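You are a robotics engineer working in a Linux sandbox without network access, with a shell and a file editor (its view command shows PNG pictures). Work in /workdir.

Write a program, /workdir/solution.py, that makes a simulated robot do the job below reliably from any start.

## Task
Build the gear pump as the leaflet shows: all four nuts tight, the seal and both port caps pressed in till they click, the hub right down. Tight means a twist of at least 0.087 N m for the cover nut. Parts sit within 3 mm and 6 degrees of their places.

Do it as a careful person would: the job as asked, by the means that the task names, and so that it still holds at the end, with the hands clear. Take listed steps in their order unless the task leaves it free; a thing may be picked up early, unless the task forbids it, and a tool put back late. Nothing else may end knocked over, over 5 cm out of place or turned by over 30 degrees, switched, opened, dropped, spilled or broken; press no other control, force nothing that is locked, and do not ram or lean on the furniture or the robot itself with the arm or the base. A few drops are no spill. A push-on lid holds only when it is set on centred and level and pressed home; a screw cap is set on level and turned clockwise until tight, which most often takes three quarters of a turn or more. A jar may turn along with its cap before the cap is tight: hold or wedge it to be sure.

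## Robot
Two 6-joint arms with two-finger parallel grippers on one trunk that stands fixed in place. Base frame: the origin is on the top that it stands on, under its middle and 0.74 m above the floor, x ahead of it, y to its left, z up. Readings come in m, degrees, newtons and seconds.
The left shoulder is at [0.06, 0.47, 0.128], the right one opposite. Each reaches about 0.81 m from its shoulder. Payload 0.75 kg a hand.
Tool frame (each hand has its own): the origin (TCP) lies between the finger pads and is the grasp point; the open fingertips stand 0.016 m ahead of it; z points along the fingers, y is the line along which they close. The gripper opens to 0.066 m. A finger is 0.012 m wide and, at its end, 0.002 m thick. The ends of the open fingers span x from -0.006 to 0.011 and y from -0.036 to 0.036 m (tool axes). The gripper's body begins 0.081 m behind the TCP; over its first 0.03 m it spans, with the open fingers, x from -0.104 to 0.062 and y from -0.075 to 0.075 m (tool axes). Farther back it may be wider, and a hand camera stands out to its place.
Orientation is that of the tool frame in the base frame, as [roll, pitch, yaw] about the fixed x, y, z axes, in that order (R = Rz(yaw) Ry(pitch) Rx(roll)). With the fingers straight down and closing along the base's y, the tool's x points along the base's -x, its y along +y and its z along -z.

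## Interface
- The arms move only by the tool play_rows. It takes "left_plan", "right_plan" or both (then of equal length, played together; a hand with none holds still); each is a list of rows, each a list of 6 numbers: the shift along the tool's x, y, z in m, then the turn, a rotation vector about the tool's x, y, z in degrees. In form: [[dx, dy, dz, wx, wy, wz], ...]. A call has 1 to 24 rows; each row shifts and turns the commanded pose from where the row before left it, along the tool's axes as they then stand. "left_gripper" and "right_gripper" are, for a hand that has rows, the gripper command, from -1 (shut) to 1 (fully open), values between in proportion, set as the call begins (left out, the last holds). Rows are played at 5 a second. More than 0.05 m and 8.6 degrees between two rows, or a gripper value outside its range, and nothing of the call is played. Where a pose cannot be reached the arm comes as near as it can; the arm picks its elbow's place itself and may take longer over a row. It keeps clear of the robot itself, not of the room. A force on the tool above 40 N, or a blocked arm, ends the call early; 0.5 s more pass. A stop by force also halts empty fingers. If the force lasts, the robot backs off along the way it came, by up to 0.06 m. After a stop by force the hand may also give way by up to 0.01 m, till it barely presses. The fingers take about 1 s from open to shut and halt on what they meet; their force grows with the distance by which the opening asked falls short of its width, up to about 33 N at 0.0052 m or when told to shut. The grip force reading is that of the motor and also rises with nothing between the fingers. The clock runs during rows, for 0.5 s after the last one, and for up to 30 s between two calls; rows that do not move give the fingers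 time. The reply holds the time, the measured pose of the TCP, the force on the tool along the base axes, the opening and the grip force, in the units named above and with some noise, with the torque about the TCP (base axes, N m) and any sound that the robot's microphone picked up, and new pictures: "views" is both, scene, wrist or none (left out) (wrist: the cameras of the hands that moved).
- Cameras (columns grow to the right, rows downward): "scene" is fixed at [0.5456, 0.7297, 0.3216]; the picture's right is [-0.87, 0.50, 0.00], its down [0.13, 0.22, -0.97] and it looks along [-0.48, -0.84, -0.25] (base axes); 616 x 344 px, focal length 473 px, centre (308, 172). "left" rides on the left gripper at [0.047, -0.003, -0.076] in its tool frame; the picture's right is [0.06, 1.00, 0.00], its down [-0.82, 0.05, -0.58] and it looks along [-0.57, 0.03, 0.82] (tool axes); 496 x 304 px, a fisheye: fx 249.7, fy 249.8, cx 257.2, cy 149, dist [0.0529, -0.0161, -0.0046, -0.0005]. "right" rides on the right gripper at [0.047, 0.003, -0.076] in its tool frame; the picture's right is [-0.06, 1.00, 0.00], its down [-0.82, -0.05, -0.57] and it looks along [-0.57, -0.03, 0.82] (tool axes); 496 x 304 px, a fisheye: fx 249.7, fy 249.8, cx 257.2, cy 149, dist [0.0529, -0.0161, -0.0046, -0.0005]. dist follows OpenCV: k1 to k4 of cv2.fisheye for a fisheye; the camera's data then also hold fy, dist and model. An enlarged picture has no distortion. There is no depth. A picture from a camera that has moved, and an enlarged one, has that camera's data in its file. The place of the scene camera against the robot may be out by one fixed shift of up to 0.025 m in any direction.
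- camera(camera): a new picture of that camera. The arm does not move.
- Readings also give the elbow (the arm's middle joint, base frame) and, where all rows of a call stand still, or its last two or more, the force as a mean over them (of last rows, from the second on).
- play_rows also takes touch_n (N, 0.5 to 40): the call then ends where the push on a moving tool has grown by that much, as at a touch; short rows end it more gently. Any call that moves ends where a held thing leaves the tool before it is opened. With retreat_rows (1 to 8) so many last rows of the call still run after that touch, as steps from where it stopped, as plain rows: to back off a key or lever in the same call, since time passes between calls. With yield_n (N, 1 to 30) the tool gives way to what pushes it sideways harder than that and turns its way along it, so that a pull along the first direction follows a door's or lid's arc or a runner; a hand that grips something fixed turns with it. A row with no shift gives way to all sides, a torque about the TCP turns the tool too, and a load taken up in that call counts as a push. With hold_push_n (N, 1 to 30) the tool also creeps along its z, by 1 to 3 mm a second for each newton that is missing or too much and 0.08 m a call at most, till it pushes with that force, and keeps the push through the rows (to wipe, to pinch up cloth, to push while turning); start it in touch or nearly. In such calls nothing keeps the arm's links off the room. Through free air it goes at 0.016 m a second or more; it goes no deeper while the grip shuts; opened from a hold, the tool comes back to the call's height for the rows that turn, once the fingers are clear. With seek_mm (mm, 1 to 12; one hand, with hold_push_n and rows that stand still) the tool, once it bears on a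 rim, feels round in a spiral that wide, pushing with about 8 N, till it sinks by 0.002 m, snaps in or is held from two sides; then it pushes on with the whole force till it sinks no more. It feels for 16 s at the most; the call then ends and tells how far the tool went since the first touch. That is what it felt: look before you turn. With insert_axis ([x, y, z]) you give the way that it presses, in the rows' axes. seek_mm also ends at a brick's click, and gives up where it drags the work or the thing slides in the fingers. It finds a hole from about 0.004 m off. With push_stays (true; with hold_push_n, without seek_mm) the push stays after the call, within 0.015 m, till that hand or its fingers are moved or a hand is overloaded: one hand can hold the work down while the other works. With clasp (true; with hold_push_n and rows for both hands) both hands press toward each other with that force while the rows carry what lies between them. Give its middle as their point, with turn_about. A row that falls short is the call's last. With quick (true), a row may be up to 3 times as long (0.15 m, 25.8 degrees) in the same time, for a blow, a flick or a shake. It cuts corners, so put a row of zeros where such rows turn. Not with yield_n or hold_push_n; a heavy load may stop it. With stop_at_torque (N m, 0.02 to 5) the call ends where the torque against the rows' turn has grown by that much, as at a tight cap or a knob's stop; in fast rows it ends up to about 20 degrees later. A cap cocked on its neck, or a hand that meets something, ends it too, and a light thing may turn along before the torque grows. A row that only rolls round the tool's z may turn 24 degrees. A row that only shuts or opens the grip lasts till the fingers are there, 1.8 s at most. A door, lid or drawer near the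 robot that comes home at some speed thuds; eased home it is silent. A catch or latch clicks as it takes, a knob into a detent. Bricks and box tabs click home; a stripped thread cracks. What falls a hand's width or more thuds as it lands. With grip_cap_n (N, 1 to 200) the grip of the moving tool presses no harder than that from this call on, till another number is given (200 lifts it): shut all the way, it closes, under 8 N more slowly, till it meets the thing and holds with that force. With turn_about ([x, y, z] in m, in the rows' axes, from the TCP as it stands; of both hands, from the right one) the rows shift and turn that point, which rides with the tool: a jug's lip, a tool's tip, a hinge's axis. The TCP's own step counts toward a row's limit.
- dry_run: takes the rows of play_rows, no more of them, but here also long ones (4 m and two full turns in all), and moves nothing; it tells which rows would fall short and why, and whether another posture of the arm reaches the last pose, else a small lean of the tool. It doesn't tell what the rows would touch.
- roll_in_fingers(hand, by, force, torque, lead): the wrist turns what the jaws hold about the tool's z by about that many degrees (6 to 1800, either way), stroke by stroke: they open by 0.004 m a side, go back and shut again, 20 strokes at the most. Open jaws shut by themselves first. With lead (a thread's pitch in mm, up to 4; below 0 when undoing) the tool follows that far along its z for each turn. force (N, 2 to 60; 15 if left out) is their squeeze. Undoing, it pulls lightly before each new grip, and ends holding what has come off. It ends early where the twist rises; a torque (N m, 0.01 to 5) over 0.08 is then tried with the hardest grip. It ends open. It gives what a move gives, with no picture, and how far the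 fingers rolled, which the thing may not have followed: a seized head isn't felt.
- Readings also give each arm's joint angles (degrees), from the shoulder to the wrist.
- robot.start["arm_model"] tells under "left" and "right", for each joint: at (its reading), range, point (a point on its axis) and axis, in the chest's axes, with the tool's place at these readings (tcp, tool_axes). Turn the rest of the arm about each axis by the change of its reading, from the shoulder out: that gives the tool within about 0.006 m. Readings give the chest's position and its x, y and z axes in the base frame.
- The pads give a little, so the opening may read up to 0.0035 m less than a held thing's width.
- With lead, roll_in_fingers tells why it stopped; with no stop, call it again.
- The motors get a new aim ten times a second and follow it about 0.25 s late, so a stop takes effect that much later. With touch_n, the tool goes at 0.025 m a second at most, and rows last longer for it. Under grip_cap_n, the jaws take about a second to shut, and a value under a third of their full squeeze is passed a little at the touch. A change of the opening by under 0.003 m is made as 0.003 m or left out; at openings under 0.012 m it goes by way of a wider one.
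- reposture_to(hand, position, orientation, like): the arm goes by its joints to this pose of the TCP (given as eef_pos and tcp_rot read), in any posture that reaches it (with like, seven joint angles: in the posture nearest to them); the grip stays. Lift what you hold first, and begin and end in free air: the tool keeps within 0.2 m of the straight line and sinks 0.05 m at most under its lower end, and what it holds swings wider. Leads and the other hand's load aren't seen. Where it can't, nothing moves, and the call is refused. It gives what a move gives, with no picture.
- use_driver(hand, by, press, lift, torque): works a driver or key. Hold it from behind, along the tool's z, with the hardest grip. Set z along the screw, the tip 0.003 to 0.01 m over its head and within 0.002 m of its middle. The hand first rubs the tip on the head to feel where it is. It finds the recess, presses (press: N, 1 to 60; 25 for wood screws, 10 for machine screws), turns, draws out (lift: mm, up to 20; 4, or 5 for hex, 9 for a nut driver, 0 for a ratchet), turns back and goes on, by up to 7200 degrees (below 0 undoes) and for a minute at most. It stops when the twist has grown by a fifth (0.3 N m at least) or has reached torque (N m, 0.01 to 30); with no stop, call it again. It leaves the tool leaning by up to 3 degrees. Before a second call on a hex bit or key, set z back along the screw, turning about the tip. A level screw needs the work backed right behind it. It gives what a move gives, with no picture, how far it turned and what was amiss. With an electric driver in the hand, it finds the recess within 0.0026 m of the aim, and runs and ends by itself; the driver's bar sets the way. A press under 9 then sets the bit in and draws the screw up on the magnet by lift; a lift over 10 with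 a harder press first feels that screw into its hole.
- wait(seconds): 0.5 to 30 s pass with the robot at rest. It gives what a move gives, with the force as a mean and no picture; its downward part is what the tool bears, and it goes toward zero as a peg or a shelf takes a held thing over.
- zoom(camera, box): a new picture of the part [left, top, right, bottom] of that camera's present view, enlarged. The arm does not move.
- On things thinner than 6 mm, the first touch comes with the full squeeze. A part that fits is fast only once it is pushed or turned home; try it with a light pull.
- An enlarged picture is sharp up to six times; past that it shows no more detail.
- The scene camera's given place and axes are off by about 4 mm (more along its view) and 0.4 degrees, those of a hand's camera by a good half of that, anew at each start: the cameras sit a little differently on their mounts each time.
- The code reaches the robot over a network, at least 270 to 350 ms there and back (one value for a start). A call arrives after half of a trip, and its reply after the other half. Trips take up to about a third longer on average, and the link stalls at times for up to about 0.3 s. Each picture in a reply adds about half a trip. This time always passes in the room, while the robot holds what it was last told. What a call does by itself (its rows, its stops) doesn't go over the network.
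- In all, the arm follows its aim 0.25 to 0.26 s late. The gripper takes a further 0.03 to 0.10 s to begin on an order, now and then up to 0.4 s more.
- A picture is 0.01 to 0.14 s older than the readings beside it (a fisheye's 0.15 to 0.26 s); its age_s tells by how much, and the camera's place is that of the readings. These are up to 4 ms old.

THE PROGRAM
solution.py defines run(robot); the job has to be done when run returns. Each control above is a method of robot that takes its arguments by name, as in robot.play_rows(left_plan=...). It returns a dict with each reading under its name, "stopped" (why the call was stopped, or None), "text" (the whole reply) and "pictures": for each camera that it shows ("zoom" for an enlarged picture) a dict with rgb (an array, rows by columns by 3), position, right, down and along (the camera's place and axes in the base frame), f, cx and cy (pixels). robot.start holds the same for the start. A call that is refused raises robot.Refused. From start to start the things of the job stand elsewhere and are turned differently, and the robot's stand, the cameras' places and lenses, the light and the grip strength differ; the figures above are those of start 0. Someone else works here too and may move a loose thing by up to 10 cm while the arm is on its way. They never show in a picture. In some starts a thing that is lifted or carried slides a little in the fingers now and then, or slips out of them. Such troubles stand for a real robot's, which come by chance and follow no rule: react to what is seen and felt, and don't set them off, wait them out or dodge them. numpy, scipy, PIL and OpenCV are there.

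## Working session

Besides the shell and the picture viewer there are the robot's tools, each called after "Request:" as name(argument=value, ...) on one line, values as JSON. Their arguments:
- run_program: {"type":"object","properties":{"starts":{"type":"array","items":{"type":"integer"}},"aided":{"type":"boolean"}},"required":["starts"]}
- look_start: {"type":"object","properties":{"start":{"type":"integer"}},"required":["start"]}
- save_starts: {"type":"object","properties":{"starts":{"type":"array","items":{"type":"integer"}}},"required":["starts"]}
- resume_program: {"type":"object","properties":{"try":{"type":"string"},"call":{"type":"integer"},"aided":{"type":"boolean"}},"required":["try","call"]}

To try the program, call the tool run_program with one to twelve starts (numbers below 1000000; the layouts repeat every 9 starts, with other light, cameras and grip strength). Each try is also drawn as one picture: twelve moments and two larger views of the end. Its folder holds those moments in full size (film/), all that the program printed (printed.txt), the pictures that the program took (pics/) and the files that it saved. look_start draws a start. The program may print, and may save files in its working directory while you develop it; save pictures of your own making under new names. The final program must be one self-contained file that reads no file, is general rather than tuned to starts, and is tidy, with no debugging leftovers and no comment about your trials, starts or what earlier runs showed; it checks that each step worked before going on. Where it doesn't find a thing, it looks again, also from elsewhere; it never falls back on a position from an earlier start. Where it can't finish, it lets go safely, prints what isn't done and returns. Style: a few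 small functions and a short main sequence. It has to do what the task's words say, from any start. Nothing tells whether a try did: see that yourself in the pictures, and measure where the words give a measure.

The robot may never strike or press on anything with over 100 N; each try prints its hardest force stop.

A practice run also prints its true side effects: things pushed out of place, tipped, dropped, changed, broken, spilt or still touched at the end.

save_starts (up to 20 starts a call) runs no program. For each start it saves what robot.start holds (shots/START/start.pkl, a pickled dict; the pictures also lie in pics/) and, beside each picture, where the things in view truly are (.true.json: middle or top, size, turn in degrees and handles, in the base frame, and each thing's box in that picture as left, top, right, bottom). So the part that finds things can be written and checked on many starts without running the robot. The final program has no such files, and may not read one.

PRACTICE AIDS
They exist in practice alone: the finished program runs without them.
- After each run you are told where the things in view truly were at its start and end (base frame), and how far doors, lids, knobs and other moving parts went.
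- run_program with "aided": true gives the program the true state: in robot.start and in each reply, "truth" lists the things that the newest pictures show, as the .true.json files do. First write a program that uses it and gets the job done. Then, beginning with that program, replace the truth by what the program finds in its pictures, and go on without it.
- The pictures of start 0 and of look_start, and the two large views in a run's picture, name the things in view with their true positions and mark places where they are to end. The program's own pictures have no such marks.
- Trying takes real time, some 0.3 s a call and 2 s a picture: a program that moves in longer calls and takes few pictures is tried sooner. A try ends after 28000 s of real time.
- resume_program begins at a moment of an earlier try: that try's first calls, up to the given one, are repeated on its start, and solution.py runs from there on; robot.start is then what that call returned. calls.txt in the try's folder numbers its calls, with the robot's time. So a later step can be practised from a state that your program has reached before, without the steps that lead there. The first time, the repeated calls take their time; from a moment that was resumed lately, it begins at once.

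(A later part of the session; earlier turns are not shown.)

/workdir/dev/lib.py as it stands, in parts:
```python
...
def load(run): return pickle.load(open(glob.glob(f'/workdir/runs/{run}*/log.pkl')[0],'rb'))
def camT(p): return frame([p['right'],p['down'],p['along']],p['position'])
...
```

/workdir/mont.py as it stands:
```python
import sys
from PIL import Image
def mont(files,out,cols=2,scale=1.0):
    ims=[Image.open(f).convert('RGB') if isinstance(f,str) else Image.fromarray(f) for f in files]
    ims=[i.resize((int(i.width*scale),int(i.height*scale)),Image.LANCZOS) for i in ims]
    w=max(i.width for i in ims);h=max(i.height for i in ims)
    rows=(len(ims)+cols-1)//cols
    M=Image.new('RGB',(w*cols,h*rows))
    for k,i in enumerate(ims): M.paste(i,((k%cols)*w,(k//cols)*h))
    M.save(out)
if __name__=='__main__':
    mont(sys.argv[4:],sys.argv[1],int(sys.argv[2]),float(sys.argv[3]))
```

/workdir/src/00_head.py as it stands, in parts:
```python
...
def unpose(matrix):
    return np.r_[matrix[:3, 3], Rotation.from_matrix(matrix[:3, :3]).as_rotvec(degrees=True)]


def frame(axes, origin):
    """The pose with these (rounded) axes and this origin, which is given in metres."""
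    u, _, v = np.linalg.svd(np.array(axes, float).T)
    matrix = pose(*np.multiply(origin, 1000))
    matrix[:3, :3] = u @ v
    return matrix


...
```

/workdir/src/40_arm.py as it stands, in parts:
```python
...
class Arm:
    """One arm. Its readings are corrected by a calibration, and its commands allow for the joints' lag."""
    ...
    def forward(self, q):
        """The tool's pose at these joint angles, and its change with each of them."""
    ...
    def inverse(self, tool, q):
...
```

```bash
cd /workdir/dev; python3 - <<'E'
from lib import *
def T(r,h): return frame(Rotation.from_euler('xyz',r[h+'_tcp_rot'],degrees=True).as_matrix().T,r[h+'_eef_pos'])
class R: pass
D=load('011');R.start=D['start'];U=[0,1,3,4,5,6]
for h in('right','left'):
    A=Arm(R,h);rs=[e['r'] for e in D['log'] if e['call']=='play_rows' and h+'_plan' in e['kw']]
    J=np.array([r[h+'_joint angles'] for r in rs])[:,U];Q=np.array([A.inverse(T(r,h),j) for r,j in zip(rs,J)]);d=Q-J;print(h,'pose-vs-joints',d.mean(0),d.std(0).round(3)*100)
    print(' start',unpose(inv(A.rest_tool)@T(R.start,h)),A.rest-np.array(R.start[h+'_joint angles'])[U], 'mount',unpose(A.given_mount))
    dp=np.array([T(r,h)[:3,3]-A.forward(j)[0][:3,3] for r,j in zip(rs,J)]);print(' dp',dp.mean(0),dp.std(0))
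    for r,j,x in list(zip(rs,J,dp))[9:27]: print('   ',np.array(r[h+'_eef_pos'])*1e3,j,x)
    if h=='right': break
for run in('006','004'):
  L=load(run);R.start=L[0]
  for h in('right','left'):
    A=Arm(R,h);E=[(e,p) for e in L for k,p in e.get('pictures',{}).items() if (k==h or k=='zoom' and e.get('hand')==h)]
    X=np.array([unpose(inv(A.forward(np.array(e[h+'_joint angles'])[U])[0])@camT(p)) for e,p in E]);Y=np.array([unpose(inv(T(e,h))@camT(p)) for e,p in E]);Z=np.array([unpose(inv(T(e,h))@A.forward(np.array(e[h+'_joint angles'])[U])[0]) for e,p in E])
    print(run,h,'cam-joints',X.std(0),'cam-pose',Y.std(0),'pose-joints',Z.std(0))
E
```

```text
right pose-vs-joints [-0.01  0.01 -0.04  0.01  0.02 -0.02] [3.7 4.8 5.8 4.2 5.  5. ]
 start [ 0.   -0.1  -0.2  -0.04 -0.03 -0.03] [ 0.   -0.02  0.   -0.04  0.   -0.03] mount [ 47.94   2.7  -74.85 -26.98 -28.43  90.13]
 dp [0.09 0.08 0.1 ] [0.2  0.21 0.27]
    [245.1  -1.1 149.6] [ 67.7  32.3  57.9   1.9  91.7 -24. ] [ 0.03 -0.01  0.44]
    [114.2  13.7 151.9] [82.8 28.3 64.1  1.9 89.8 -9.1] [-0.15 -0.1   0.07]
    [114.9  11.4 141.5] [82.8 27.5 67.5  1.7 86.7 -8.9] [0.16 0.12 0.64]
    [115.   11.3 141.6] [82.8 27.4 67.5  1.7 86.7 -8.9] [ 0.26  0.04 -0.11]
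    [115.1  11.2 141.8] [82.8 27.4 67.5  1.7 86.7 -8.9] [ 0.36 -0.06  0.09]
    [115.2  10.2 141.9] [82.7 27.  68.1  1.9 86.2 -9. ] [ 0.4  -0.34 -0.08]
    [115.7  10.1 143.7] [82.6 27.  67.8  1.9 86.6 -9.1] [ 0.09 -0.13  0.14]
    [114.3  11.6 145.2] [82.9 27.  67.4  1.7 86.7 -8.8] [ 0.37 -0.03 -0.4 ]
    [116.5  11.7 141.7] [82.6 27.4 67.5  1.7 86.6 -9.1] [0.04 0.29 0.  ]
    [115.5  10.3 134.5] [82.6 27.4 68.8  2.  85.5 -8.8] [ 0.24  0.1  -0.47]
    [115.6  11.2 122.1] [82.6 27.6 71.   2.  82.6 -8.8] [0.18 0.05 0.3 ]
    [115.6   8.9 120.1] [82.6 27.7 71.3  1.8 82.9 -9. ] [-0.2   0.17  0.66]
    [116.9  10.1 122.3] [82.5 27.7 70.8  1.9 83.2 -9.2] [0.47 0.33 0.29]
    [116.3  10.  123.1] [82.5 27.6 70.8  1.9 83.1 -9.1] [-0.18 -0.12  0.25]
    [116.1   9.2 119.5] [82.6 27.9 71.   1.7 83.2 -9.1] [-0.07  0.3   0.2 ]
    [117.1  10.6 120.7] [82.5 27.8 70.9  1.8 82.8 -9.2] [ 0.19 -0.07  0.09]
    [116.9   8.3 121.8] [82.5 27.4 71.3  1.8 83.1 -9.2] [ 0.35  0.32 -0.18]
    [114.4  10.6 156.8] [82.8 27.3 64.7  1.8 89.9 -9.1] [ 0.09 -0.15 -0.44]
006 right cam-joints [0.41 0.33 0.31 0.04 0.05 0.05] cam-pose [0.35 0.31 0.14 0.04 0.03 0.03] pose-joints [0.19 0.26 0.35 0.03 0.06 0.06]
006 left cam-joints [0.14 0.19 0.22 0.03 0.04 0.05] cam-pose [0.18 0.18 0.17 0.03 0.04 0.02] pose-joints [0.18 0.18 0.27 0.03 0.05 0.05]
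004 right cam-joints [0.45 0.34 0.15 0.01 0.05 0.03] cam-pose [0.44 0.36 0.15 0.04 0.03 0.03] pose-joints [0.16 0.18 0.16 0.05 0.05 0.05]
004 left cam-joints [0.28 0.22 0.08 0.03 0.06 0.03] cam-pose [0.18 0.21 0.17 0.04 0.01 0.04] pose-joints [0.26 0.11 0.11 0.05 0.03 0.03]
```

```bash
cd /workdir/dev; tail -32 ../runs/007_start3/solution.py; python3 - <<'E'
from lib import *
for run in('008_start11','008_start12'):
  L=load(run)
  for tag in 'ABCDE':
    P=np.array([e['right_eef_pos'] for e in L[1:] if e.get('tag')==tag])*1e3;J=np.array([e['right_joint angles'] for e in L[1:] if e.get('tag')==tag]);print(tag,P.mean(0),P.std(0),J.std(0))
E
```

```text
            A.append(T[:3,:3]@a);P.append(T[:3,:3]@p+T[:3,3]);D=se3(np.r_[0,0,0,a*d]);D[:3,3]=p-D[:3,:3]@p;T=T@D
        T=T@s.T0
        if jac: return T,np.vstack([np.radians(np.cross(A,T[:3,3]-np.array(P))).T,np.array(A).T])
        return T
    def ik(s,T,q):
        q=np.array(q,float)
        for _ in range(8):
            F,J=s.fk(q,True);q+=np.linalg.solve(J,np.r_[T[:3,3]-F[:3,3],Rot.from_matrix(T[:3,:3]@F[:3,:3].T).as_rotvec(degrees=True)])
        return q
def run(robot):
    LOG.append(robot.start)
    try:
        h='right';A=Arm(robot,h);K=Kin(robot.start,h)
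        A.go(down([0.2,-0.25,0.20],-90))
        A.go(down([0.21,-0.03,0.1],-90),grip=-1)
        A.go(down([0.21,-0.03,0.06],-90))
        qc=K.ik(A.cmd,np.array(A.r[h+'_joint angles'])[J6])
        for j,amp in enumerate([.25,.45,.45,.7,.25,.4]):
            for sg in [1]*5+[-1]*7+[1]*2:
                qc[j]+=sg*amp;A.play(rows_between(A.cmd,K.fk(qc))+[[0]*6]*2,tag=f'j{j}')
        A.go(down([0.21,-0.03,0.04],-90))
        for z in range(36,-50,-4):
            A.go(down([0.21,-0.03,z/1e3],-90),tag='press')
            if A.r['stopped'] or A.r[h+'_force'][2]>28: break
        A.go(down([0.21,-0.03,0.04],-90))
        r=A.play([[0,0,0.004,0,0,0]]*10,touch_n=4);A.show();print(r['text'])
        r=A.play([[0]*6]*5);A.show()
        r=A.play([[0]*6]*15,hold_push_n=20);A.show();print(r['text'])
        r=A.play([[0]*6]*5);A.show()
        r=A.play([[0,0,-0.01,0,0,0]]*6);A.show()
    finally:
        dump()
A [216.19  -1.73  77.77] [0.78 0.71 0.91] [0.13 0.2  0.   0.18 0.14 0.11 0.2 ]
B [216.34  -2.06  77.73] [0.57 0.34 0.75] [0.09 0.1  0.   0.24 0.13 0.21 0.14]
C [212.86  -3.55  69.58] [0.81 1.03 0.74] [0.12 0.08 0.   0.12 0.04 0.23 0.13]
D [212.81  -4.39  69.85] [0.58 0.97 1.73] [0.09 0.12 0.   0.27 0.09 0.19 0.14]
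E [216.58  -4.05  71.74] [0.59 0.62 1.51] [0.08 0.14 0.   0.14 0.13 0.14 0.16]
A [216.26  -2.21  78.23] [0.67 0.38 0.5 ] [0.12 0.1  0.   0.15 0.13 0.14 0.11]
B [216.51  -2.38  78.2 ] [0.41 0.42 0.47] [0.09 0.1  0.   0.2  0.1  0.14 0.12]
C [213.15  -4.17  69.86] [0.74 0.91 0.5 ] [0.08 0.15 0.   0.24 0.09 0.22 0.08]
D [213.6   -4.77  70.5 ] [0.65 0.55 0.94] [0.08 0.09 0.   0.13 0.07 0.2  0.14]
E [216.82  -4.83  72.15] [0.52 0.27 2.14] [0.06 0.25 0.   0.13 0.1  0.17 0.14]
```

```bash
cd /workdir && ls -la && cat build.sh && wc -l src/* dev/*.py
```

```text
total 88
drwxr-xr-x 10 agent agent  4096 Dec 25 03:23 .
drwxr-xr-x 22 root  root   4096 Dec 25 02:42 ..
drwx------  3 agent agent  4096 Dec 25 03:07 .config
drwxr-xr-x  2 agent agent  4096 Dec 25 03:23 __pycache__
-rwxr-xr-x  1 agent agent   340 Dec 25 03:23 build.sh
drwxr-xr-x  2 agent agent  4096 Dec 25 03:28 dev
-rw-r--r--  1 agent agent   570 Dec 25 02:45 mont.py
drwxr-xr-x  2 agent agent  4096 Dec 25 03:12 pics
drwxr-xr-x 13 agent agent  4096 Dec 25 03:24 runs
drwxr-xr-x 11 agent agent  4096 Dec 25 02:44 shots
-rw-r--r--  1 agent agent 34787 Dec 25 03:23 solution.py
drwxr-xr-x  2 agent agent  4096 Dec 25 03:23 src
drwxr-xr-x  3 agent agent  4096 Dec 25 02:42 start0
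#!/bin/bash
# build.sh [test.py] : dev build (with harness); build.sh final : clean build
cd /workdir
if [ "$1" = final ]; then cat src/[0-9]*.py > solution.py; else
cat src/[0-9]*.py | sed 's/^def run(robot)/def main(robot)/' > solution.py; cat dev/harness.py "$@" >> solution.py; fi
python3 -m py_compile solution.py && wc -l solution.py
   57 src/00_head.py
   69 src/10_shape.py
   83 src/20_parts.py
  150 src/30_view.py
  200 src/40_arm.py
   73 src/50_survey.py
   34 dev/base0.py
   56 dev/c1.py
   37 dev/c2.py
   13 dev/g1.py
   14 dev/g2.py
   44 dev/g3.py
   17 dev/g4.py
   47 dev/harness.py
   19 dev/k1.py
   12 dev/k2.py
   10 dev/k3.py
   19 dev/kin0.py
   46 dev/lib.py
    7 dev/m0.py
    7 dev/m1.py
   17 dev/m2.py
   38 dev/m3.py
   25 dev/m4.py
   44 dev/m5.py
   13 dev/plot.py
   22 dev/t1.py
   36 dev/t2.py
   35 dev/t3.py
   42 dev/t4.py
   39 dev/t5.py
   45 dev/t6.py
   21 dev/t7.py
   17 dev/u1.py
  106 dev/vt.py
 1514 total
```

```bash
cd /workdir && cat src/00_head.py src/10_shape.py src/20_parts.py
```

```text
"""Builds the gear pump. Lengths are in mm, angles in degrees, poses are 4 x 4 matrices."""
from dataclasses import dataclass, field

import cv2
import numpy as np
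from numpy.linalg import inv, norm
from scipy.optimize import least_squares
from scipy.spatial import ConvexHull
from scipy.spatial.transform import Rotation


class Trouble(Exception):
    """A step did not work out."""


# ---------------------------------------------------------------- geometry

def pose(x=0.0, y=0.0, z=0.0, wx=0.0, wy=0.0, wz=0.0):
    """A shift and a rotation vector as a pose."""
    matrix = np.eye(4)
    matrix[:3, :3] = cv2.Rodrigues(np.radians([wx, wy, wz]))[0]
    matrix[:3, 3] = x, y, z
    return matrix


def unpose(matrix):
    return np.r_[matrix[:3, 3], Rotation.from_matrix(matrix[:3, :3]).as_rotvec(degrees=True)]


def frame(axes, origin):
    """The pose with these (rounded) axes and this origin, which is given in metres."""
    u, _, v = np.linalg.svd(np.array(axes, float).T)
    matrix = pose(*np.multiply(origin, 1000))
    matrix[:3, :3] = u @ v
    return matrix


def apply(matrix, points):
    return np.asarray(points, float) @ matrix[:3, :3].T + matrix[:3, 3]


def yaw(matrix):
    return np.degrees(np.arctan2(matrix[1, 0], matrix[0, 0]))


def wrap(angle, period=360):
    return (angle + period / 2) % period - period / 2


def polar(radius, angle):
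    return np.stack([radius * np.cos(np.radians(angle)), radius * np.sin(np.radians(angle))], -1)


def level(matrix):
    return pose(*matrix[:3, 3], wz=yaw(matrix))


# ---------------------------------------------------------------- shapes

def line(a, b, step=2.0):
    """Samples of a straight edge: rows of a point and the edge's direction there."""
    a, b = np.array(a, float), np.array(b, float)
    count = int(np.clip(norm(b - a) / step, 2, 24))
    share = (np.arange(count)[:, None] + 0.5) / count
    return np.c_[a + (b - a) * share, np.tile((b - a) / norm(b - a), (count, 1))]


def ring(radius, z, x=0.0, y=0.0, arc=(0, 360)):
    count = int(np.clip(4 * radius, 16, 48) * (arc[1] - arc[0]) / 360)
    angle = arc[0] + (arc[1] - arc[0]) * (np.arange(count) + 0.5) / count
    return np.c_[polar(radius, angle) + (x, y), np.full(count, z), polar(1, angle + 90), np.zeros(count)]


def path(corners, z, step=2.0):
    return np.vstack([line((*a, z), (*b, z), step) for a, b in zip(corners, corners[1:])])


def outline(hx, hy, z, corner, x=0.0, y=0.0):
    """The four sides of a rectangle, without its rounded corners."""
    sides = [line((x + s * hx, y - hy + corner, z), (x + s * hx, y + hy - corner, z), 3) for s in (1, -1)]
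    ends = [line((x - hx + corner, y + s * hy, z), (x + hx - corner, y + s * hy, z), 3) for s in (1, -1)]
    return np.vstack(sides + ends)


def four(x, y):
    return [(x, y), (-x, -y), (-x, y), (x, -y)]


def prism(corners, z0, z1):
    return np.array([(x, y, z) for x, y in corners for z in (z0, z1)])


class Shape:
    """What a camera can see of a thing: sharp edges, upright rods (x, y, radius, z0, z1) and convex blocks."""

    def __init__(self, edges, rods=(), blocks=(), period=360):
        self.edges, self.rods, self.period = np.vstack(edges), rods, period
        bodies = [prism(polar(r - 0.15, np.arange(0, 360, 20)) + (x, y), z0, z1) for x, y, r, z0, z1 in rods]
        self.hulls = [ConvexHull(body).equations for body in bodies + list(blocks)]
        self.radius = norm(self.edges[:, :2], axis=1).max()
        self.top = self.edges[:, 2].max()

    def hides(self, eye, points):
        """Which points lie behind this shape as seen from the eye (all in the shape's frame)."""
        hidden = np.zeros(len(points), bool)
        for hull in self.hulls:
            depth = hull[:, :3] @ eye + hull[:, 3] + 0.25
            slope = (points - eye) @ hull[:, :3].T + 1e-9
            cut = -depth / slope
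            hidden |= np.where(slope < 0, cut, 0).max(1) < np.where(slope > 0, cut, 1).min(1).clip(max=1)
        return hidden

    def samples(self, eye):
        """The edges and the rods' flanks that can be seen from the eye."""
        rows = [self.edges]
        for x, y, radius, z0, z1 in self.rods:
            away = np.hypot(eye[0] - x, eye[1] - y)
            if away > 2 * radius:
                toward = np.degrees(np.arctan2(eye[1] - y, eye[0] - x))
                for side in (1, -1):
                    foot = polar(radius, toward + side * np.degrees(np.arccos(radius / away))) + (x, y)
                    rows.append(line((*foot, z0), (*foot, z1), 1 + (z1 - z0) / 12))
        rows = np.vstack(rows)
        return rows[~self.hides(eye, rows[:, :3])]


# ---------------------------------------------------------------- the things of the job

STUDS = four(18, 37)
DOWEL_X, GEAR_Y, PORT_X, PORT_Y = 20.5, 13.4, 14.1, 12.7
STUD_TOP = 63.0


def slab(height, holes, period=180):
    """One layer of the pump. The holes' dark edges lie at the foot of their chamfers."""
    edges = [outline(28, 47, height - 0.5, 7)] + [ring(3.4, height - 0.8, x, y) for x, y in STUDS]
    return Shape(edges + holes, blocks=[prism(four(28, 47), 0, height - 1)], period=period)


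def dowel_holes(z):
    return [ring(4.25, z, x) for x in (DOWEL_X, -DOWEL_X)]


def teeth(z):
    return [line((*polar(10.2, a + s * 7.5), z - 0.5), (*polar(14.6, a + s * 1.8), z - 0.5), 1.4)
            for a in range(0, 360, 30) for s in (1, -1)]


def jaws(z):
    flanks = [line((*polar(8.1, a + s * 20), z), (*polar(14.5, a + s * 22), z), 1)
              for a in (90, 210, 330) for s in (1, -1)]
    return flanks + [path(polar(8.1, np.array([a - 20, a + 20])), z, 1) for a in (90, 210, 330)]


def tray(hx, hy, height):
    screws = [ring(4.05, height, s * (hx - 7.8), -s * (hy - 7.6)) for s in (1, -1)]
    return Shape([outline(hx, hy, height, 6)] + screws, period=180)


def cap(radius):
    return Shape([ring(radius, 16), ring(radius, 6.3)], [(0, 0, radius, 6.3, 16)], period=0)


def fingers(opening):
    """The outline of the fingers as the hand's camera sees it, in the tool's frame."""
    def corners(side, up):
        inner, outer = opening / 2 - 0.12 + 0.105 * up, opening / 2 + 1.43 + 0.458 * up
        return np.array([(x, side * y, 16 - up) for x in (-2.66 - 0.372 * up, 7.32 + 0.194 * up) for y in (inner, outer)])
    edges, blocks = [], []
    for side in (1, -1):
        tip, waist, root = corners(side, 0), corners(side, 25), corners(side, 75)
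        edges += [line(tip[0], tip[2], 0.8), line(tip[0], waist[0]), line(tip[3], waist[3])]
        blocks.append(np.vstack([tip, root, root + (0, side * 30, 0)]))
    return Shape(edges), Shape(edges, blocks=blocks)


FIXTURE = Shape(
    [outline(46.04, 64.53, -20.9, 7)]
    + [outline(7.7, 3.66, -11.64, 1, x, y) for x, y in four(10.42, 51.47)]
    + [outline(3.66, 7.7, -11.64, 1, x, y) for x, y in four(32.48, 29.43)]
    + [ring(3.97, 0, x) for x in (DOWEL_X, -DOWEL_X)] + [ring(6.08, 0, 0, y) for y in (GEAR_Y, -GEAR_Y)]
    + [ring(1.87, STUD_TOP, x, y) for x, y in STUDS],
    [(x, y, 2.86, 0, STUD_TOP - 1) for x, y in STUDS], [prism(four(28, 47), -20, -0.5)], period=180)
FIXTURE_Z = 27.0

PLATE = slab(4, dowel_holes(3.2) + [ring(6.3, 3.2, 0, y) for y in (GEAR_Y, -GEAR_Y)])
CASE = slab(20, dowel_holes(19.2) + [ring(15.6, 19.1, 0, s * GEAR_Y, (90 * s - 142, 90 * s + 142)) for s in (1, -1)])
COVER = slab(20, [ring(r, 20, -PORT_X, PORT_Y) for r in (7.3, 9.5)] + [ring(r, 20, PORT_X, PORT_Y) for r in (8.3, 10.5)]
             + [ring(11.3, 19.5, 0, -GEAR_Y)], period=360)
DOWEL = Shape([ring(3.2, 48), ring(4, 47.2)], [(0, 0, 4, 1, 47)], period=0)
IDLER = Shape(teeth(34) + [ring(4.9, 46), ring(6, 44.9)], [(0, 0, 6, 34, 45)], period=30)
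DRIVE = Shape(teeth(34) + [ring(5, 80.3, arc=(145, 395)), line((-3, 4, 80.3), (3, 4, 80.3), 1), ring(6, 66.3)],
              [(0, 0, 6, 34, 66), (0, 0, 5, 67, 80)])
WASHER = Shape([ring(8.5, 2.6), ring(3.2, 2.6)], period=0)
NUT = Shape([path(polar(5.7, np.arange(30, 391, 60)), 8.4, 1), ring(3.1, 8.6)], period=60)
RED_CAP, BLUE_CAP = cap(7.8), cap(8.9)
SEAL = Shape([ring(11, 15.2), ring(6.3, 15.3)], [(0, 0, 11, 6, 15)], period=0)
HUB = Shape([ring(14.8, 15), ring(5.15, 14.7), line((-2.5, 4, 13.7), (2.5, 4, 13.7), 0.6)] + jaws(21.7))

GEAR_TRAY, NUT_TRAY, CAP_TRAY = tray(51.5, 94.4, 18), tray(41.8, 93.9, 8), tray(20.1, 52.4, 14)
SLOTS = {
    GEAR_TRAY: [(DOWEL, pose(-24.5, -32.25, 4)), (DOWEL, pose(-24.5, 32.25, 4)), (DRIVE, pose(24.5, -64.5, 4)),
                (IDLER, pose(24.5, 0, 4)), (SEAL, pose(24.5, 64.5, 12))],
    NUT_TRAY: [(WASHER, pose(-22, y, 16)) for y in (-69, -23, 23, 69)],
    CAP_TRAY: [(RED_CAP, pose(0, -25.6, 9.2)), (BLUE_CAP, pose(0, 24.6, 9.2))],
}
PEGS = [(22, y) for y in (-69, -23, 23, 69)]
```

```bash
cd /workdir && cat src/30_view.py src/40_arm.py src/50_survey.py
```

```text
# ---------------------------------------------------------------- seeing

def sample(image, pixels):
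    pixels = pixels.astype(np.float32)
    return cv2.remap(image, pixels[..., 0], pixels[..., 1], cv2.INTER_LINEAR)


def gradients(rgb, blur):
    """The colour gradient's tensor, the level of its noise, and the edges' directions as doubled angles."""
    smooth = cv2.GaussianBlur(16 * np.sqrt(rgb.astype(np.float32)), (0, 0), blur)
    gx, gy = cv2.Sobel(smooth, -1, 1, 0) / 8, cv2.Sobel(smooth, -1, 0, 1) / 8
    xx, xy, yy = (gx * gx).sum(2), (2 * gx * gy).sum(2), (gy * gy).sum(2)
    noise = 1.5 + 4 * float(np.median(xx + yy))
    return np.dstack([xx, xy, yy]), noise, np.dstack([xx - yy, xy]) / (xx + yy + noise)[..., None]


class View:
    """An enlarged picture from a hand's camera, with the camera's pose and what stands in its way."""

    def __init__(self, picture, q, hand, screens):
        self.rgb, self.q, self.hand, self.screens = picture["rgb"], q, hand, list(screens)
        self.tool = self.camera = np.eye(4)
        self.focal, self.centre = picture["f"], np.array([picture["cx"], picture["cy"]]) - 0.5
        self.tensor, self.noise, self.field = gradients(self.rgb, np.clip(self.focal / 900, 0.8, 1.6))

    def project(self, place, points):
        seen = apply(inv(self.camera) @ place, points)
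        return self.focal * seen[..., :2] / seen[..., 2:].clip(min=1) + self.centre

    def scale(self, place):
        """Pixels per mm at that place."""
        return self.focal / max((inv(self.camera) @ place)[2, 3], 30)

    def shows(self, place, points):
        pixels = self.project(place, points)
        keep = ((pixels > 3) & (pixels < np.array(self.rgb.shape[1::-1]) - 4)).all(1)
        for screen, at in [(self.hand, self.tool), *self.screens]:
            keep[keep] = ~screen.hides(apply(inv(at), self.camera[:3, 3]), apply(inv(at) @ place, points[keep]))
        return keep

    def visible(self, shape, place):
        rows = shape.samples(apply(inv(place), self.camera[:3, 3]))
        return rows[self.shows(place, rows[:, :3])]

    def normals(self, place, rows):
        pixels = self.project(place, rows[:, :3])
        along = self.project(place, rows[:, :3] + 0.1 * rows[:, 3:]) - pixels
        return pixels, along[:, ::-1] * (1, -1) / (norm(along, axis=1)[:, None] + 1e-9)

    def support(self, shape, place):
        """How well the picture bears out the shape at that place: about 0 for not at all, up to 1."""
        rows = self.visible(shape, place)
        if len(rows) < 12:
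            return 0.0
        pixels, normal = self.normals(place, rows)
        return float((sample(self.field, pixels[None])[0] * doubled(normal)).sum(1).mean())

    def offsets(self, pixels, normal, width):
        """How far along each normal the picture's edges lie, and how much that counts."""
        steps = np.arange(-2.5 * width - 1, 2.5 * width + 1.01, 0.5)
        tensor = sample(self.tensor, pixels[:, None] + steps[:, None] * normal[:, None])
        across = (tensor * np.c_[normal[:, 0] ** 2, normal.prod(1), normal[:, 1] ** 2][:, None]).sum(2)
        strength = ((2 * across - tensor[..., 0] - tensor[..., 2]).clip(min=0)
                    / (tensor[..., 0] + tensor[..., 2] + self.noise))[:, 1:-1]
        ridge = cv2.blur(np.sqrt(across.clip(min=0)), (3, 1))
        before, here, after = ridge[:, :-2], ridge[:, 1:-1], ridge[:, 2:]
        peak = (here > before) & (here >= after)
        where = steps[1:-1] + peak * 0.25 * (before - after) / (before - 2 * here + after - 1e-9)
        weight = peak * strength * here ** 0.5 * np.exp(-0.5 * (where / width) ** 2)
        total = weight.sum(1) + 1e-9
        return (weight * where).sum(1) / total, total / (total + 0.7)

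    def fit(self, shape, place, spread, slack=1.0):
        """Fits the shape to the edges within slack mm. The spread says how far each of the six numbers may be off.

        Returns the place and the information matrix that the picture alone gives about it.
        """
        shift, prior = np.zeros(6), np.diag(1 / np.square(spread, dtype=float))
        information = np.zeros((6, 6))
        for width in np.r_[np.geomspace(max(slack * self.scale(place), 1.2), 1.0, 9), 1.0, 1.0, 1.0]:
            now = place @ pose(*shift)
            rows = self.visible(shape, now)
            if len(rows) < 12:
                break
            pixels, normal = self.normals(now, rows)
            offset, weight = self.offsets(pixels, normal, width)
            slopes = np.stack([((self.project(now @ pose(*step), rows[:, :3]) - pixels) * normal).sum(1) / 0.01
                               for step in 0.01 * np.eye(6)], 1)
            weighted = slopes.T * weight / width ** 2
            information = weighted @ slopes
            shift += np.linalg.solve(information + prior, weighted @ offset - prior @ shift)
        return place @ pose(*shift), information

    def search(self, shape, place, reach, turns=(0,), step=1.0):
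        """The best of the places within reach mm of the given one, in its plane and at these turns."""
        blurred = cv2.GaussianBlur(self.field, (0, 0), max(0.6 * step * self.scale(place), 0.5))
        ticks = np.arange(-reach, reach + 0.01, step)
        grid = np.array([(x, y, 0) for x in ticks for y in ticks])
        best, found = -np.inf, place
        for turn in turns:
            turned = place @ pose(wz=turn)
            rows = self.visible(shape, turned)
            if len(rows) < 12:
                continue
            rows = rows[np.unique(np.linspace(0, len(rows) - 1, 160).astype(int))]
            _, normal = self.normals(turned, rows)
            pixels = self.project(place, grid[:, None] + apply(pose(wz=turn), rows[:, :3]))
            score = (sample(blurred, pixels) * doubled(normal)).sum(2).mean(1)
            if score.max() > best:
                best, found = score.max(), place @ pose(*grid[score.argmax()], wz=turn)
        return found


def doubled(normal):
    return np.c_[normal[:, 0] ** 2 - normal[:, 1] ** 2, 2 * normal.prod(1)]


def sweep(views, shape, height, centre, reach, count=3):
    """The likeliest places of an upright shape at that height within reach of the centre, by its largest flat face."""
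    cell = np.clip(shape.radius / 20, 0.35, 2.0)
    levels = shape.edges[:, 2]
    face = levels[(abs(levels[:, None] - levels) < 1.6).dot(norm(shape.edges[:, :2], axis=1) ** 2).argmax()]
    rows = shape.edges[abs(levels - face) < 1.6]
    ticks = np.arange(-reach - shape.radius, reach + shape.radius, cell)
    grid = np.dstack([*np.meshgrid(ticks + centre[0], ticks + centre[1]), np.full((len(ticks),) * 2, height + face)])
    total, weights = 0, 1e-9
    for view in views:
        shown = view.shows(np.eye(4), grid.reshape(-1, 3)).reshape(grid.shape[:2])
        weight = cv2.erode(shown.astype(np.float32), np.ones((5, 5))) / norm(grid - view.camera[:3, 3], axis=2) ** 4 * 1e10
        smooth = cv2.GaussianBlur(view.rgb, (0, 0), max(0.4 * cell * view.scale(pose(*centre[:2], height)), 0.3))
        total = total + gradients(sample(smooth, view.project(np.eye(4), grid)), 0.7)[2] * weight[..., None]
        weights = weights + weight
    field = cv2.GaussianBlur((total / weights[..., None]).astype(np.float32), (0, 0), 0.8)
    half = int(shape.radius / cell) + 2
    best, turns = np.full(grid.shape[:2], -1.0), np.zeros(grid.shape[:2])
    for turn in np.arange(0, max(shape.period, 1), 4):
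        kernel = np.zeros((2 * half + 1, 2 * half + 1, 2), np.float32)
        spots = np.rint(apply(pose(wz=turn), rows[:, :3]) / cell).astype(int) + half
        np.add.at(kernel, (spots[:, 1], spots[:, 0]), doubled(apply(pose(wz=turn + 90), rows[:, 3:])) / len(rows))
        score = sum(cv2.filter2D(field[..., k], -1, kernel[..., k], borderType=cv2.BORDER_CONSTANT) for k in (0, 1))
        turns[score > best] = turn
        best = np.maximum(best, score)
    found = []
    for _ in range(count):
        spot = np.unravel_index(best.argmax(), best.shape)
        found.append((best[spot], pose(*grid[spot][:2], height, wz=turns[spot])))
        best[norm(grid - grid[spot], axis=2) < 0.6 * shape.radius] = -1
    return found


# ---------------------------------------------------------------- moving

TIP = 16.0
OPEN = 66.0
SAFE_Z = 120.0
STIFFNESS = np.array([0.75, 5.3, 4.3, 0.2, 1.2, 0.2])
USUAL_LAG = np.array([[-0.4, -1.5, -0.7, 0.0, -0.25, -0.3], [0.4, -0.25, 0.15, 0.4, 0.15, 0.3]])


def downward(x, y, z, azimuth):
    """The tool pointing down with its fingertips at that point and its x axis at that azimuth."""
    return pose(x, y, z + TIP, wz=azimuth) @ pose(wx=180)


class Arm:
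    """One arm. Its readings are corrected by a calibration, and its commands allow for the joints' lag."""

    def __init__(self, robot, side):
        self.robot, self.side = robot, side
        self.sign = 1 if side == "left" else -1
        start, used = robot.start, [0, 1, 3, 4, 5, 6]
        model, chest = start["arm_model"][side], frame(start["chest axes"], start["chest position"])
        self.q = self.rest = np.array(model["at"])[used]
        self.limits = np.array(model["range"])[used]
        self.pivots = apply(chest, np.array(model["point"])[used] * 1000)
        self.axes = np.array(model["axis"])[used] @ chest[:3, :3].T
        self.axes /= norm(self.axes, axis=1)[:, None]
        self.rest_tool = chest @ frame(model["tool_axes"], model["tcp"])
        self.lens = {key: value for key, value in start["pictures"][side].items() if key != "rgb"}
        self.given_mount = self.mount = inv(self.rest_tool) @ camera_of(self.lens)
        self.offset, self.lift = np.zeros(6), 0.0
        self.lag = USUAL_LAG.copy()
        self.sightings, self.places = [], {}
        self.read(start)
        self.aim = self.q

    def forward(self, q):
        """The tool's pose at these joint angles, and its change with each of them."""
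        chain, axes, pivots = np.eye(4), [], []
        for axis, pivot, angle in zip(self.axes, self.pivots, q - self.rest):
            axes.append(chain[:3, :3] @ axis)
            pivots.append(apply(chain, pivot))
            chain = chain @ pose(*pivot, *axis * angle) @ pose(*-pivot)
        tool = chain @ self.rest_tool
        return tool, np.vstack([np.radians(np.cross(axes, tool[:3, 3] - pivots)).T, np.transpose(axes)])

    def inverse(self, tool, q):
        q = np.array(q, float)
        for _ in range(40):
            now, slopes = self.forward(q)
            step = np.linalg.lstsq(slopes, np.r_[tool[:3, 3] - now[:3, 3], unpose(tool @ inv(now))[3:]], rcond=1e-4)[0]
            q += step / max(1, abs(step).max() / 25)
            if abs(step).max() < 1e-3:
                break
        q[5] = wrap(q[5])
        return q

    def joints_for(self, tool):
        return self.inverse(pose(z=-self.lift) @ tool, self.q + self.offset) - self.offset

    def true_pose(self, q):
        return pose(z=self.lift) @ self.forward(q + self.offset)[0]

    @property
    def tool(self):
        return self.true_pose(self.q)

    def read(self, reply):
        self.reply = reply
        turn = Rotation.from_euler("xyz", reply[f"{self.side}_tcp_rot"], degrees=True).as_matrix()
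        angles = np.array(reply[f"{self.side}_joint angles"])[[0, 1, 3, 4, 5, 6]]
        self.q = self.inverse(frame(turn.T, reply[f"{self.side}_eef_pos"]), angles)
        self.opening = 1000 * reply[f"{self.side}_gripper_width"]

    def resync(self):
        """Makes the robot's own command a known one again, where the tool now is."""
        self.aim = self.q + self.lag.mean(0)
        tool = self.forward(self.aim)[0]
        self.read(self.robot.reposture_to(
            hand=self.side, position=(tool[:3, 3] / 1000).tolist(), like=np.insert(self.aim, 2, 0).tolist(),
            orientation=Rotation.from_matrix(tool[:3, :3]).as_euler("xyz", degrees=True).tolist()))

    def play(self, aims, opening=None, **options):
        """Plays one row to each of these commanded joint angles."""
        if opening is not None:
            options[f"{self.side}_gripper"] = float(np.clip(2 * opening / OPEN - 1, -1, 1))
        for first in range(0, len(aims), 24):
            tools = [self.forward(q)[0] for q in [self.aim, *aims[first:first + 24]]]
            rows = [(unpose(inv(a) @ b) / [1000, 1000, 1000, 1, 1, 1]).tolist() for a, b in zip(tools, tools[1:])]
            self.read(self.robot.play_rows(**{f"{self.side}_plan": rows}, **options))
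            self.aim = aims[first:first + 24][-1]
            if self.reply["stopped"]:
                reason = self.reply["stopped"]
                self.resync()
                raise Trouble(f"the {self.side} arm was stopped: {reason}")

    def grip(self, opening, **options):
        self.play([self.aim], opening, **options)

    def course(self, start, end, pace):
        """Joint angles from start to end that keep the tool on a straight line, easing in and out."""
        a, b = self.forward(start)[0], self.forward(end)[0]
        turn = max(norm(unpose(inv(a) @ b)[3:]), abs(end[5] - start[5]) + abs(end[0] - start[0]))
        span = max(norm(b[:3, 3] - a[:3, 3]) / pace, turn / 8)
        count = int(np.ceil(1.35 * span)) + 1
        time = np.arange(1, count + 1) / count
        aims = []
        for share in time - 0.3 * np.sin(2 * np.pi * time) / (2 * np.pi):
            q = start + share * (end - start)
            tool = self.forward(q)[0]
            tool[:3, 3] = a[:3, 3] + share * (b[:3, 3] - a[:3, 3])
            aims.append(self.inverse(tool, q))
        return aims

    def move(self, *tools, pace=30.0, push=0.0, opening=None, free=True):
        """Goes through these poses at pace mm a row, and at the last presses down with push newtons."""
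        goals = [self.joints_for(tool) for tool in tools]
        goal, before = goals[-1], self.q
        change = goal - (goals[-2] if len(goals) > 1 else before)
        moving, way = abs(change) > 0.02, (change > 0).astype(int)
        aim = goal + np.where(moving, self.lag[way, range(6)], self.aim - before)
        aim -= np.degrees(push * self.forward(goal)[1][2]) / 1000 / STIFFNESS
        stops = [self.aim] + [q + self.lag.mean(0) for q in goals[:-1]] + [aim]
        self.play([q for a, b in zip(stops, stops[1:]) for q in self.course(a, b, pace)] + [aim], opening)
        if free and not push:
            surprise = moving * (self.aim - self.q - self.lag[way, range(6)])
            self.lag[way, range(6)] += surprise
            self.lag[1 - way, range(6)] += surprise * (abs(goal - before).max() > 5)

    def settle(self, tool, reach=TIP, tolerance=0.35):
        """Corrects the pose till the point that lies reach mm along the tool is in its place."""
        for _ in range(6):
            miss = apply(self.tool, (0, 0, reach)) - apply(tool, (0, 0, reach))
            if norm(miss * (1, 1, 0.5)) < tolerance and norm(unpose(inv(tool) @ self.tool)[3:]) < 0.7:
                break
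            self.move(tool, pace=3)

    def travel(self, tool, hang=0.0, opening=None):
        """Goes up, across in front of the trunk and down. What the hand holds hangs that far below the fingertips."""
        height = SAFE_Z + TIP + hang
        here, there = [pose(z=max(height - end[2, 3], 0)) @ end for end in (self.tool, tool)]
        stops = [here] if here[2, 3] > self.tool[2, 3] + 1 else []
        back, front = sorted((here, there), key=lambda end: end[0, 3])
        if back[0, 3] < 100 and front[0, 3] - back[0, 3] > 40:
            stops.append(pose(x=0.8 * (front[0, 3] - back[0, 3])) @ back)
        if there[2, 3] > tool[2, 3] + 1:
            stops.append(there)
        self.move(*stops, tool, opening=opening)

    def look(self, place, radius, screens=()):
        """An enlarged picture of what lies within radius mm of that place."""
        seen = inv(self.tool @ self.mount) @ place[:, 3]
        half = min(radius / seen[2], 0.7)
        corners = np.array([seen[:2] / seen[2] + np.multiply(side, half) for side in four(1, 1)])
        lens = self.lens
        matrix = np.array([[lens["f"], 0, lens["cx"]], [0, lens["fy"], lens["cy"]], [0, 0, 1]])
        pixels = cv2.fisheye.distortPoints(corners[None], matrix, np.array(lens["dist"], float))[0]
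        low, high = np.sort(pixels, 0)[1].clip(0, (470, 280)), np.sort(pixels, 0)[2].clip(24, (496, 304))
        picture = self.robot.zoom(camera=self.side, box=[int(v) for v in (*low, *high)])["pictures"]["zoom"]
        self.q = self.inverse(camera_of(picture) @ inv(self.given_mount), self.q)
        return self.update(View(picture, self.q, fingers(self.opening)[1], screens))

    def update(self, view):
        """Places a view's camera by the present calibration."""
        view.tool = self.true_pose(view.q)
        view.camera = view.tool @ self.mount
        return view

    def note(self, view, shape, place, information):
        """Keeps a sighting of a fixed thing (of the fingers, if the shape is None) and calibrates anew."""
        variance = inv(information + 1e-4 * np.eye(6)) + np.diag(np.square([0.15, 0.15, 0.2, 0.08, 0.08, 0.08]))
        self.sightings.append((view.q, shape, inv(view.camera) @ place, np.linalg.cholesky(inv(variance)).T))
        if shape:
            self.places.setdefault(shape, level(place))
        self.calibrate()

    def calibrate(self):
        """Finds the joints' offsets, the camera's mount and the fixed things' places that explain all sightings."""
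        things = list(self.places)
        heights = [FIXTURE_Z if shape is FIXTURE else 0 for shape in things]

        def misfit(x):
            self.offset, self.mount, self.lift = x[:6], self.given_mount @ pose(*x[6:12]), x[12]
            spots = x[13:].reshape(-1, 4)
            self.places = {shape: pose(*spot[:3], wz=spot[3]) for shape, spot in zip(things, spots)}
            rows = [x[:13] / np.repeat([3, 2.5, 0.3, 4], [6, 3, 3, 1]), (spots[:, 2] - heights) / 0.7]
            for q, shape, seen, weight in self.sightings:
                expected = inv(self.true_pose(q)) @ self.places[shape] if shape else np.eye(4)
                rows.append(weight @ unpose(inv(self.mount @ seen) @ expected))
            return np.concatenate(rows)

        guess = [self.offset, unpose(inv(self.given_mount) @ self.mount), [self.lift]]
        guess += [[*place[:3, 3], yaw(place)] for place in self.places.values()]
        self.misfit = misfit(least_squares(misfit, np.concatenate(guess), loss="soft_l1", f_scale=2, max_nfev=8).x)


def camera_of(picture):
    return frame([picture["right"], picture["down"], picture["along"]], picture["position"])


# ---------------------------------------------------------------- finding the fixed things

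LOOSE = [6, 6, 6, 4, 4, 4]
CLOSE = [2, 2, 2, 1, 1, 2]
SURVEYS = [[(140, 330), (140, 170), (140, 30)], [(250, 280), (250, 120), (230, -30), (60, 240)]]


def overview(arm, spots):
    """Pictures of this arm's half of the bench from high up."""
    views = []
    for x, y in spots:
        arm.travel(downward(x, arm.sign * y, 220, 90 * arm.sign), opening=OPEN)
        views.append(arm.look(pose(x, arm.sign * (y - 50)), 230))
    return views


def find_fingers(arm, views):
    for view in views:
        shape, bare = fingers(arm.opening)[0], view.hand
        arm.update(view).hand = shape
        place, information = view.fit(shape, view.tool, [4, 4, 4, 0.2, 0.2, 0.2], 4)
        if view.support(shape, place) > 0.75:
            arm.note(view, None, place, information)
        view.hand = bare
    return any(shape is None for _, shape, _, _ in arm.sightings)


def best_fit(view, shape, guesses, spread, reach):
    """Searches round each guess, and gives the support, place and information of the best fit."""
    fits = []
    for guess in guesses:
        turns = (-6, -3, 0, 3, 6) if shape.period else (0,)
        step = max(reach / 12, 0.4)
        place, information = view.fit(shape, view.search(shape, guess, reach, turns, step), spread, 2 * step)
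        fits.append((view.support(shape, place), place, information))
    return max(fits, key=lambda fit: fit[0])


def find_fixture(arm, views):
    """Finds the fixture with the arm still uncalibrated, and calibrates on it from close by."""
    fits = []
    for view in views:
        guesses = [place for _, place in sweep([view], FIXTURE, FIXTURE_Z, view.tool[:2, 3], 200, 2)]
        fits.append((*best_fit(view, FIXTURE, guesses, [9, 9, 12, 5, 5, 5], 15), view))
    support, place, information, view = max(fits, key=lambda fit: fit[0])
    if support < 0.5:
        return False
    place = place @ pose(wz=wrap(yaw(place), 180) - yaw(place))
    arm.note(view, FIXTURE, *view.fit(FIXTURE, place, LOOSE))
    for turn in (-50, 50, 0):
        x, y = arm.places[FIXTURE][:2, 3]
        arm.move(downward(x, y, SAFE_Z, 90 * arm.sign + turn))
        view = arm.look(arm.places[FIXTURE], 90)
        support, place, information = best_fit(view, FIXTURE, [arm.places[FIXTURE]], LOOSE, 10)
        if support > 0.5:
            arm.note(view, FIXTURE, place, information)
    return True


def find_tray(arm, tray_shape, guesses):
    """Looks at each guess from close by, and keeps the tray's place if it is there with its contents."""
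    for guess in guesses:
        arm.travel(downward(guess[0, 3], guess[1, 3] + 10 * arm.sign, SAFE_Z + 0.3 * tray_shape.radius, 90 * arm.sign))
        view = arm.look(guess, tray_shape.radius + 25)
        support, place, _ = best_fit(view, tray_shape, [guess], LOOSE, 10)
        contents, place = max(((np.mean([view.support(shape, way @ slot) for shape, slot in SLOTS[tray_shape]]), way)
                               for way in (place, place @ pose(wz=180))), key=lambda pair: pair[0])
        if support > 0.5 and contents > 0.2:
            arm.note(view, tray_shape, *view.fit(tray_shape, place, CLOSE))
            return view
    return None
```

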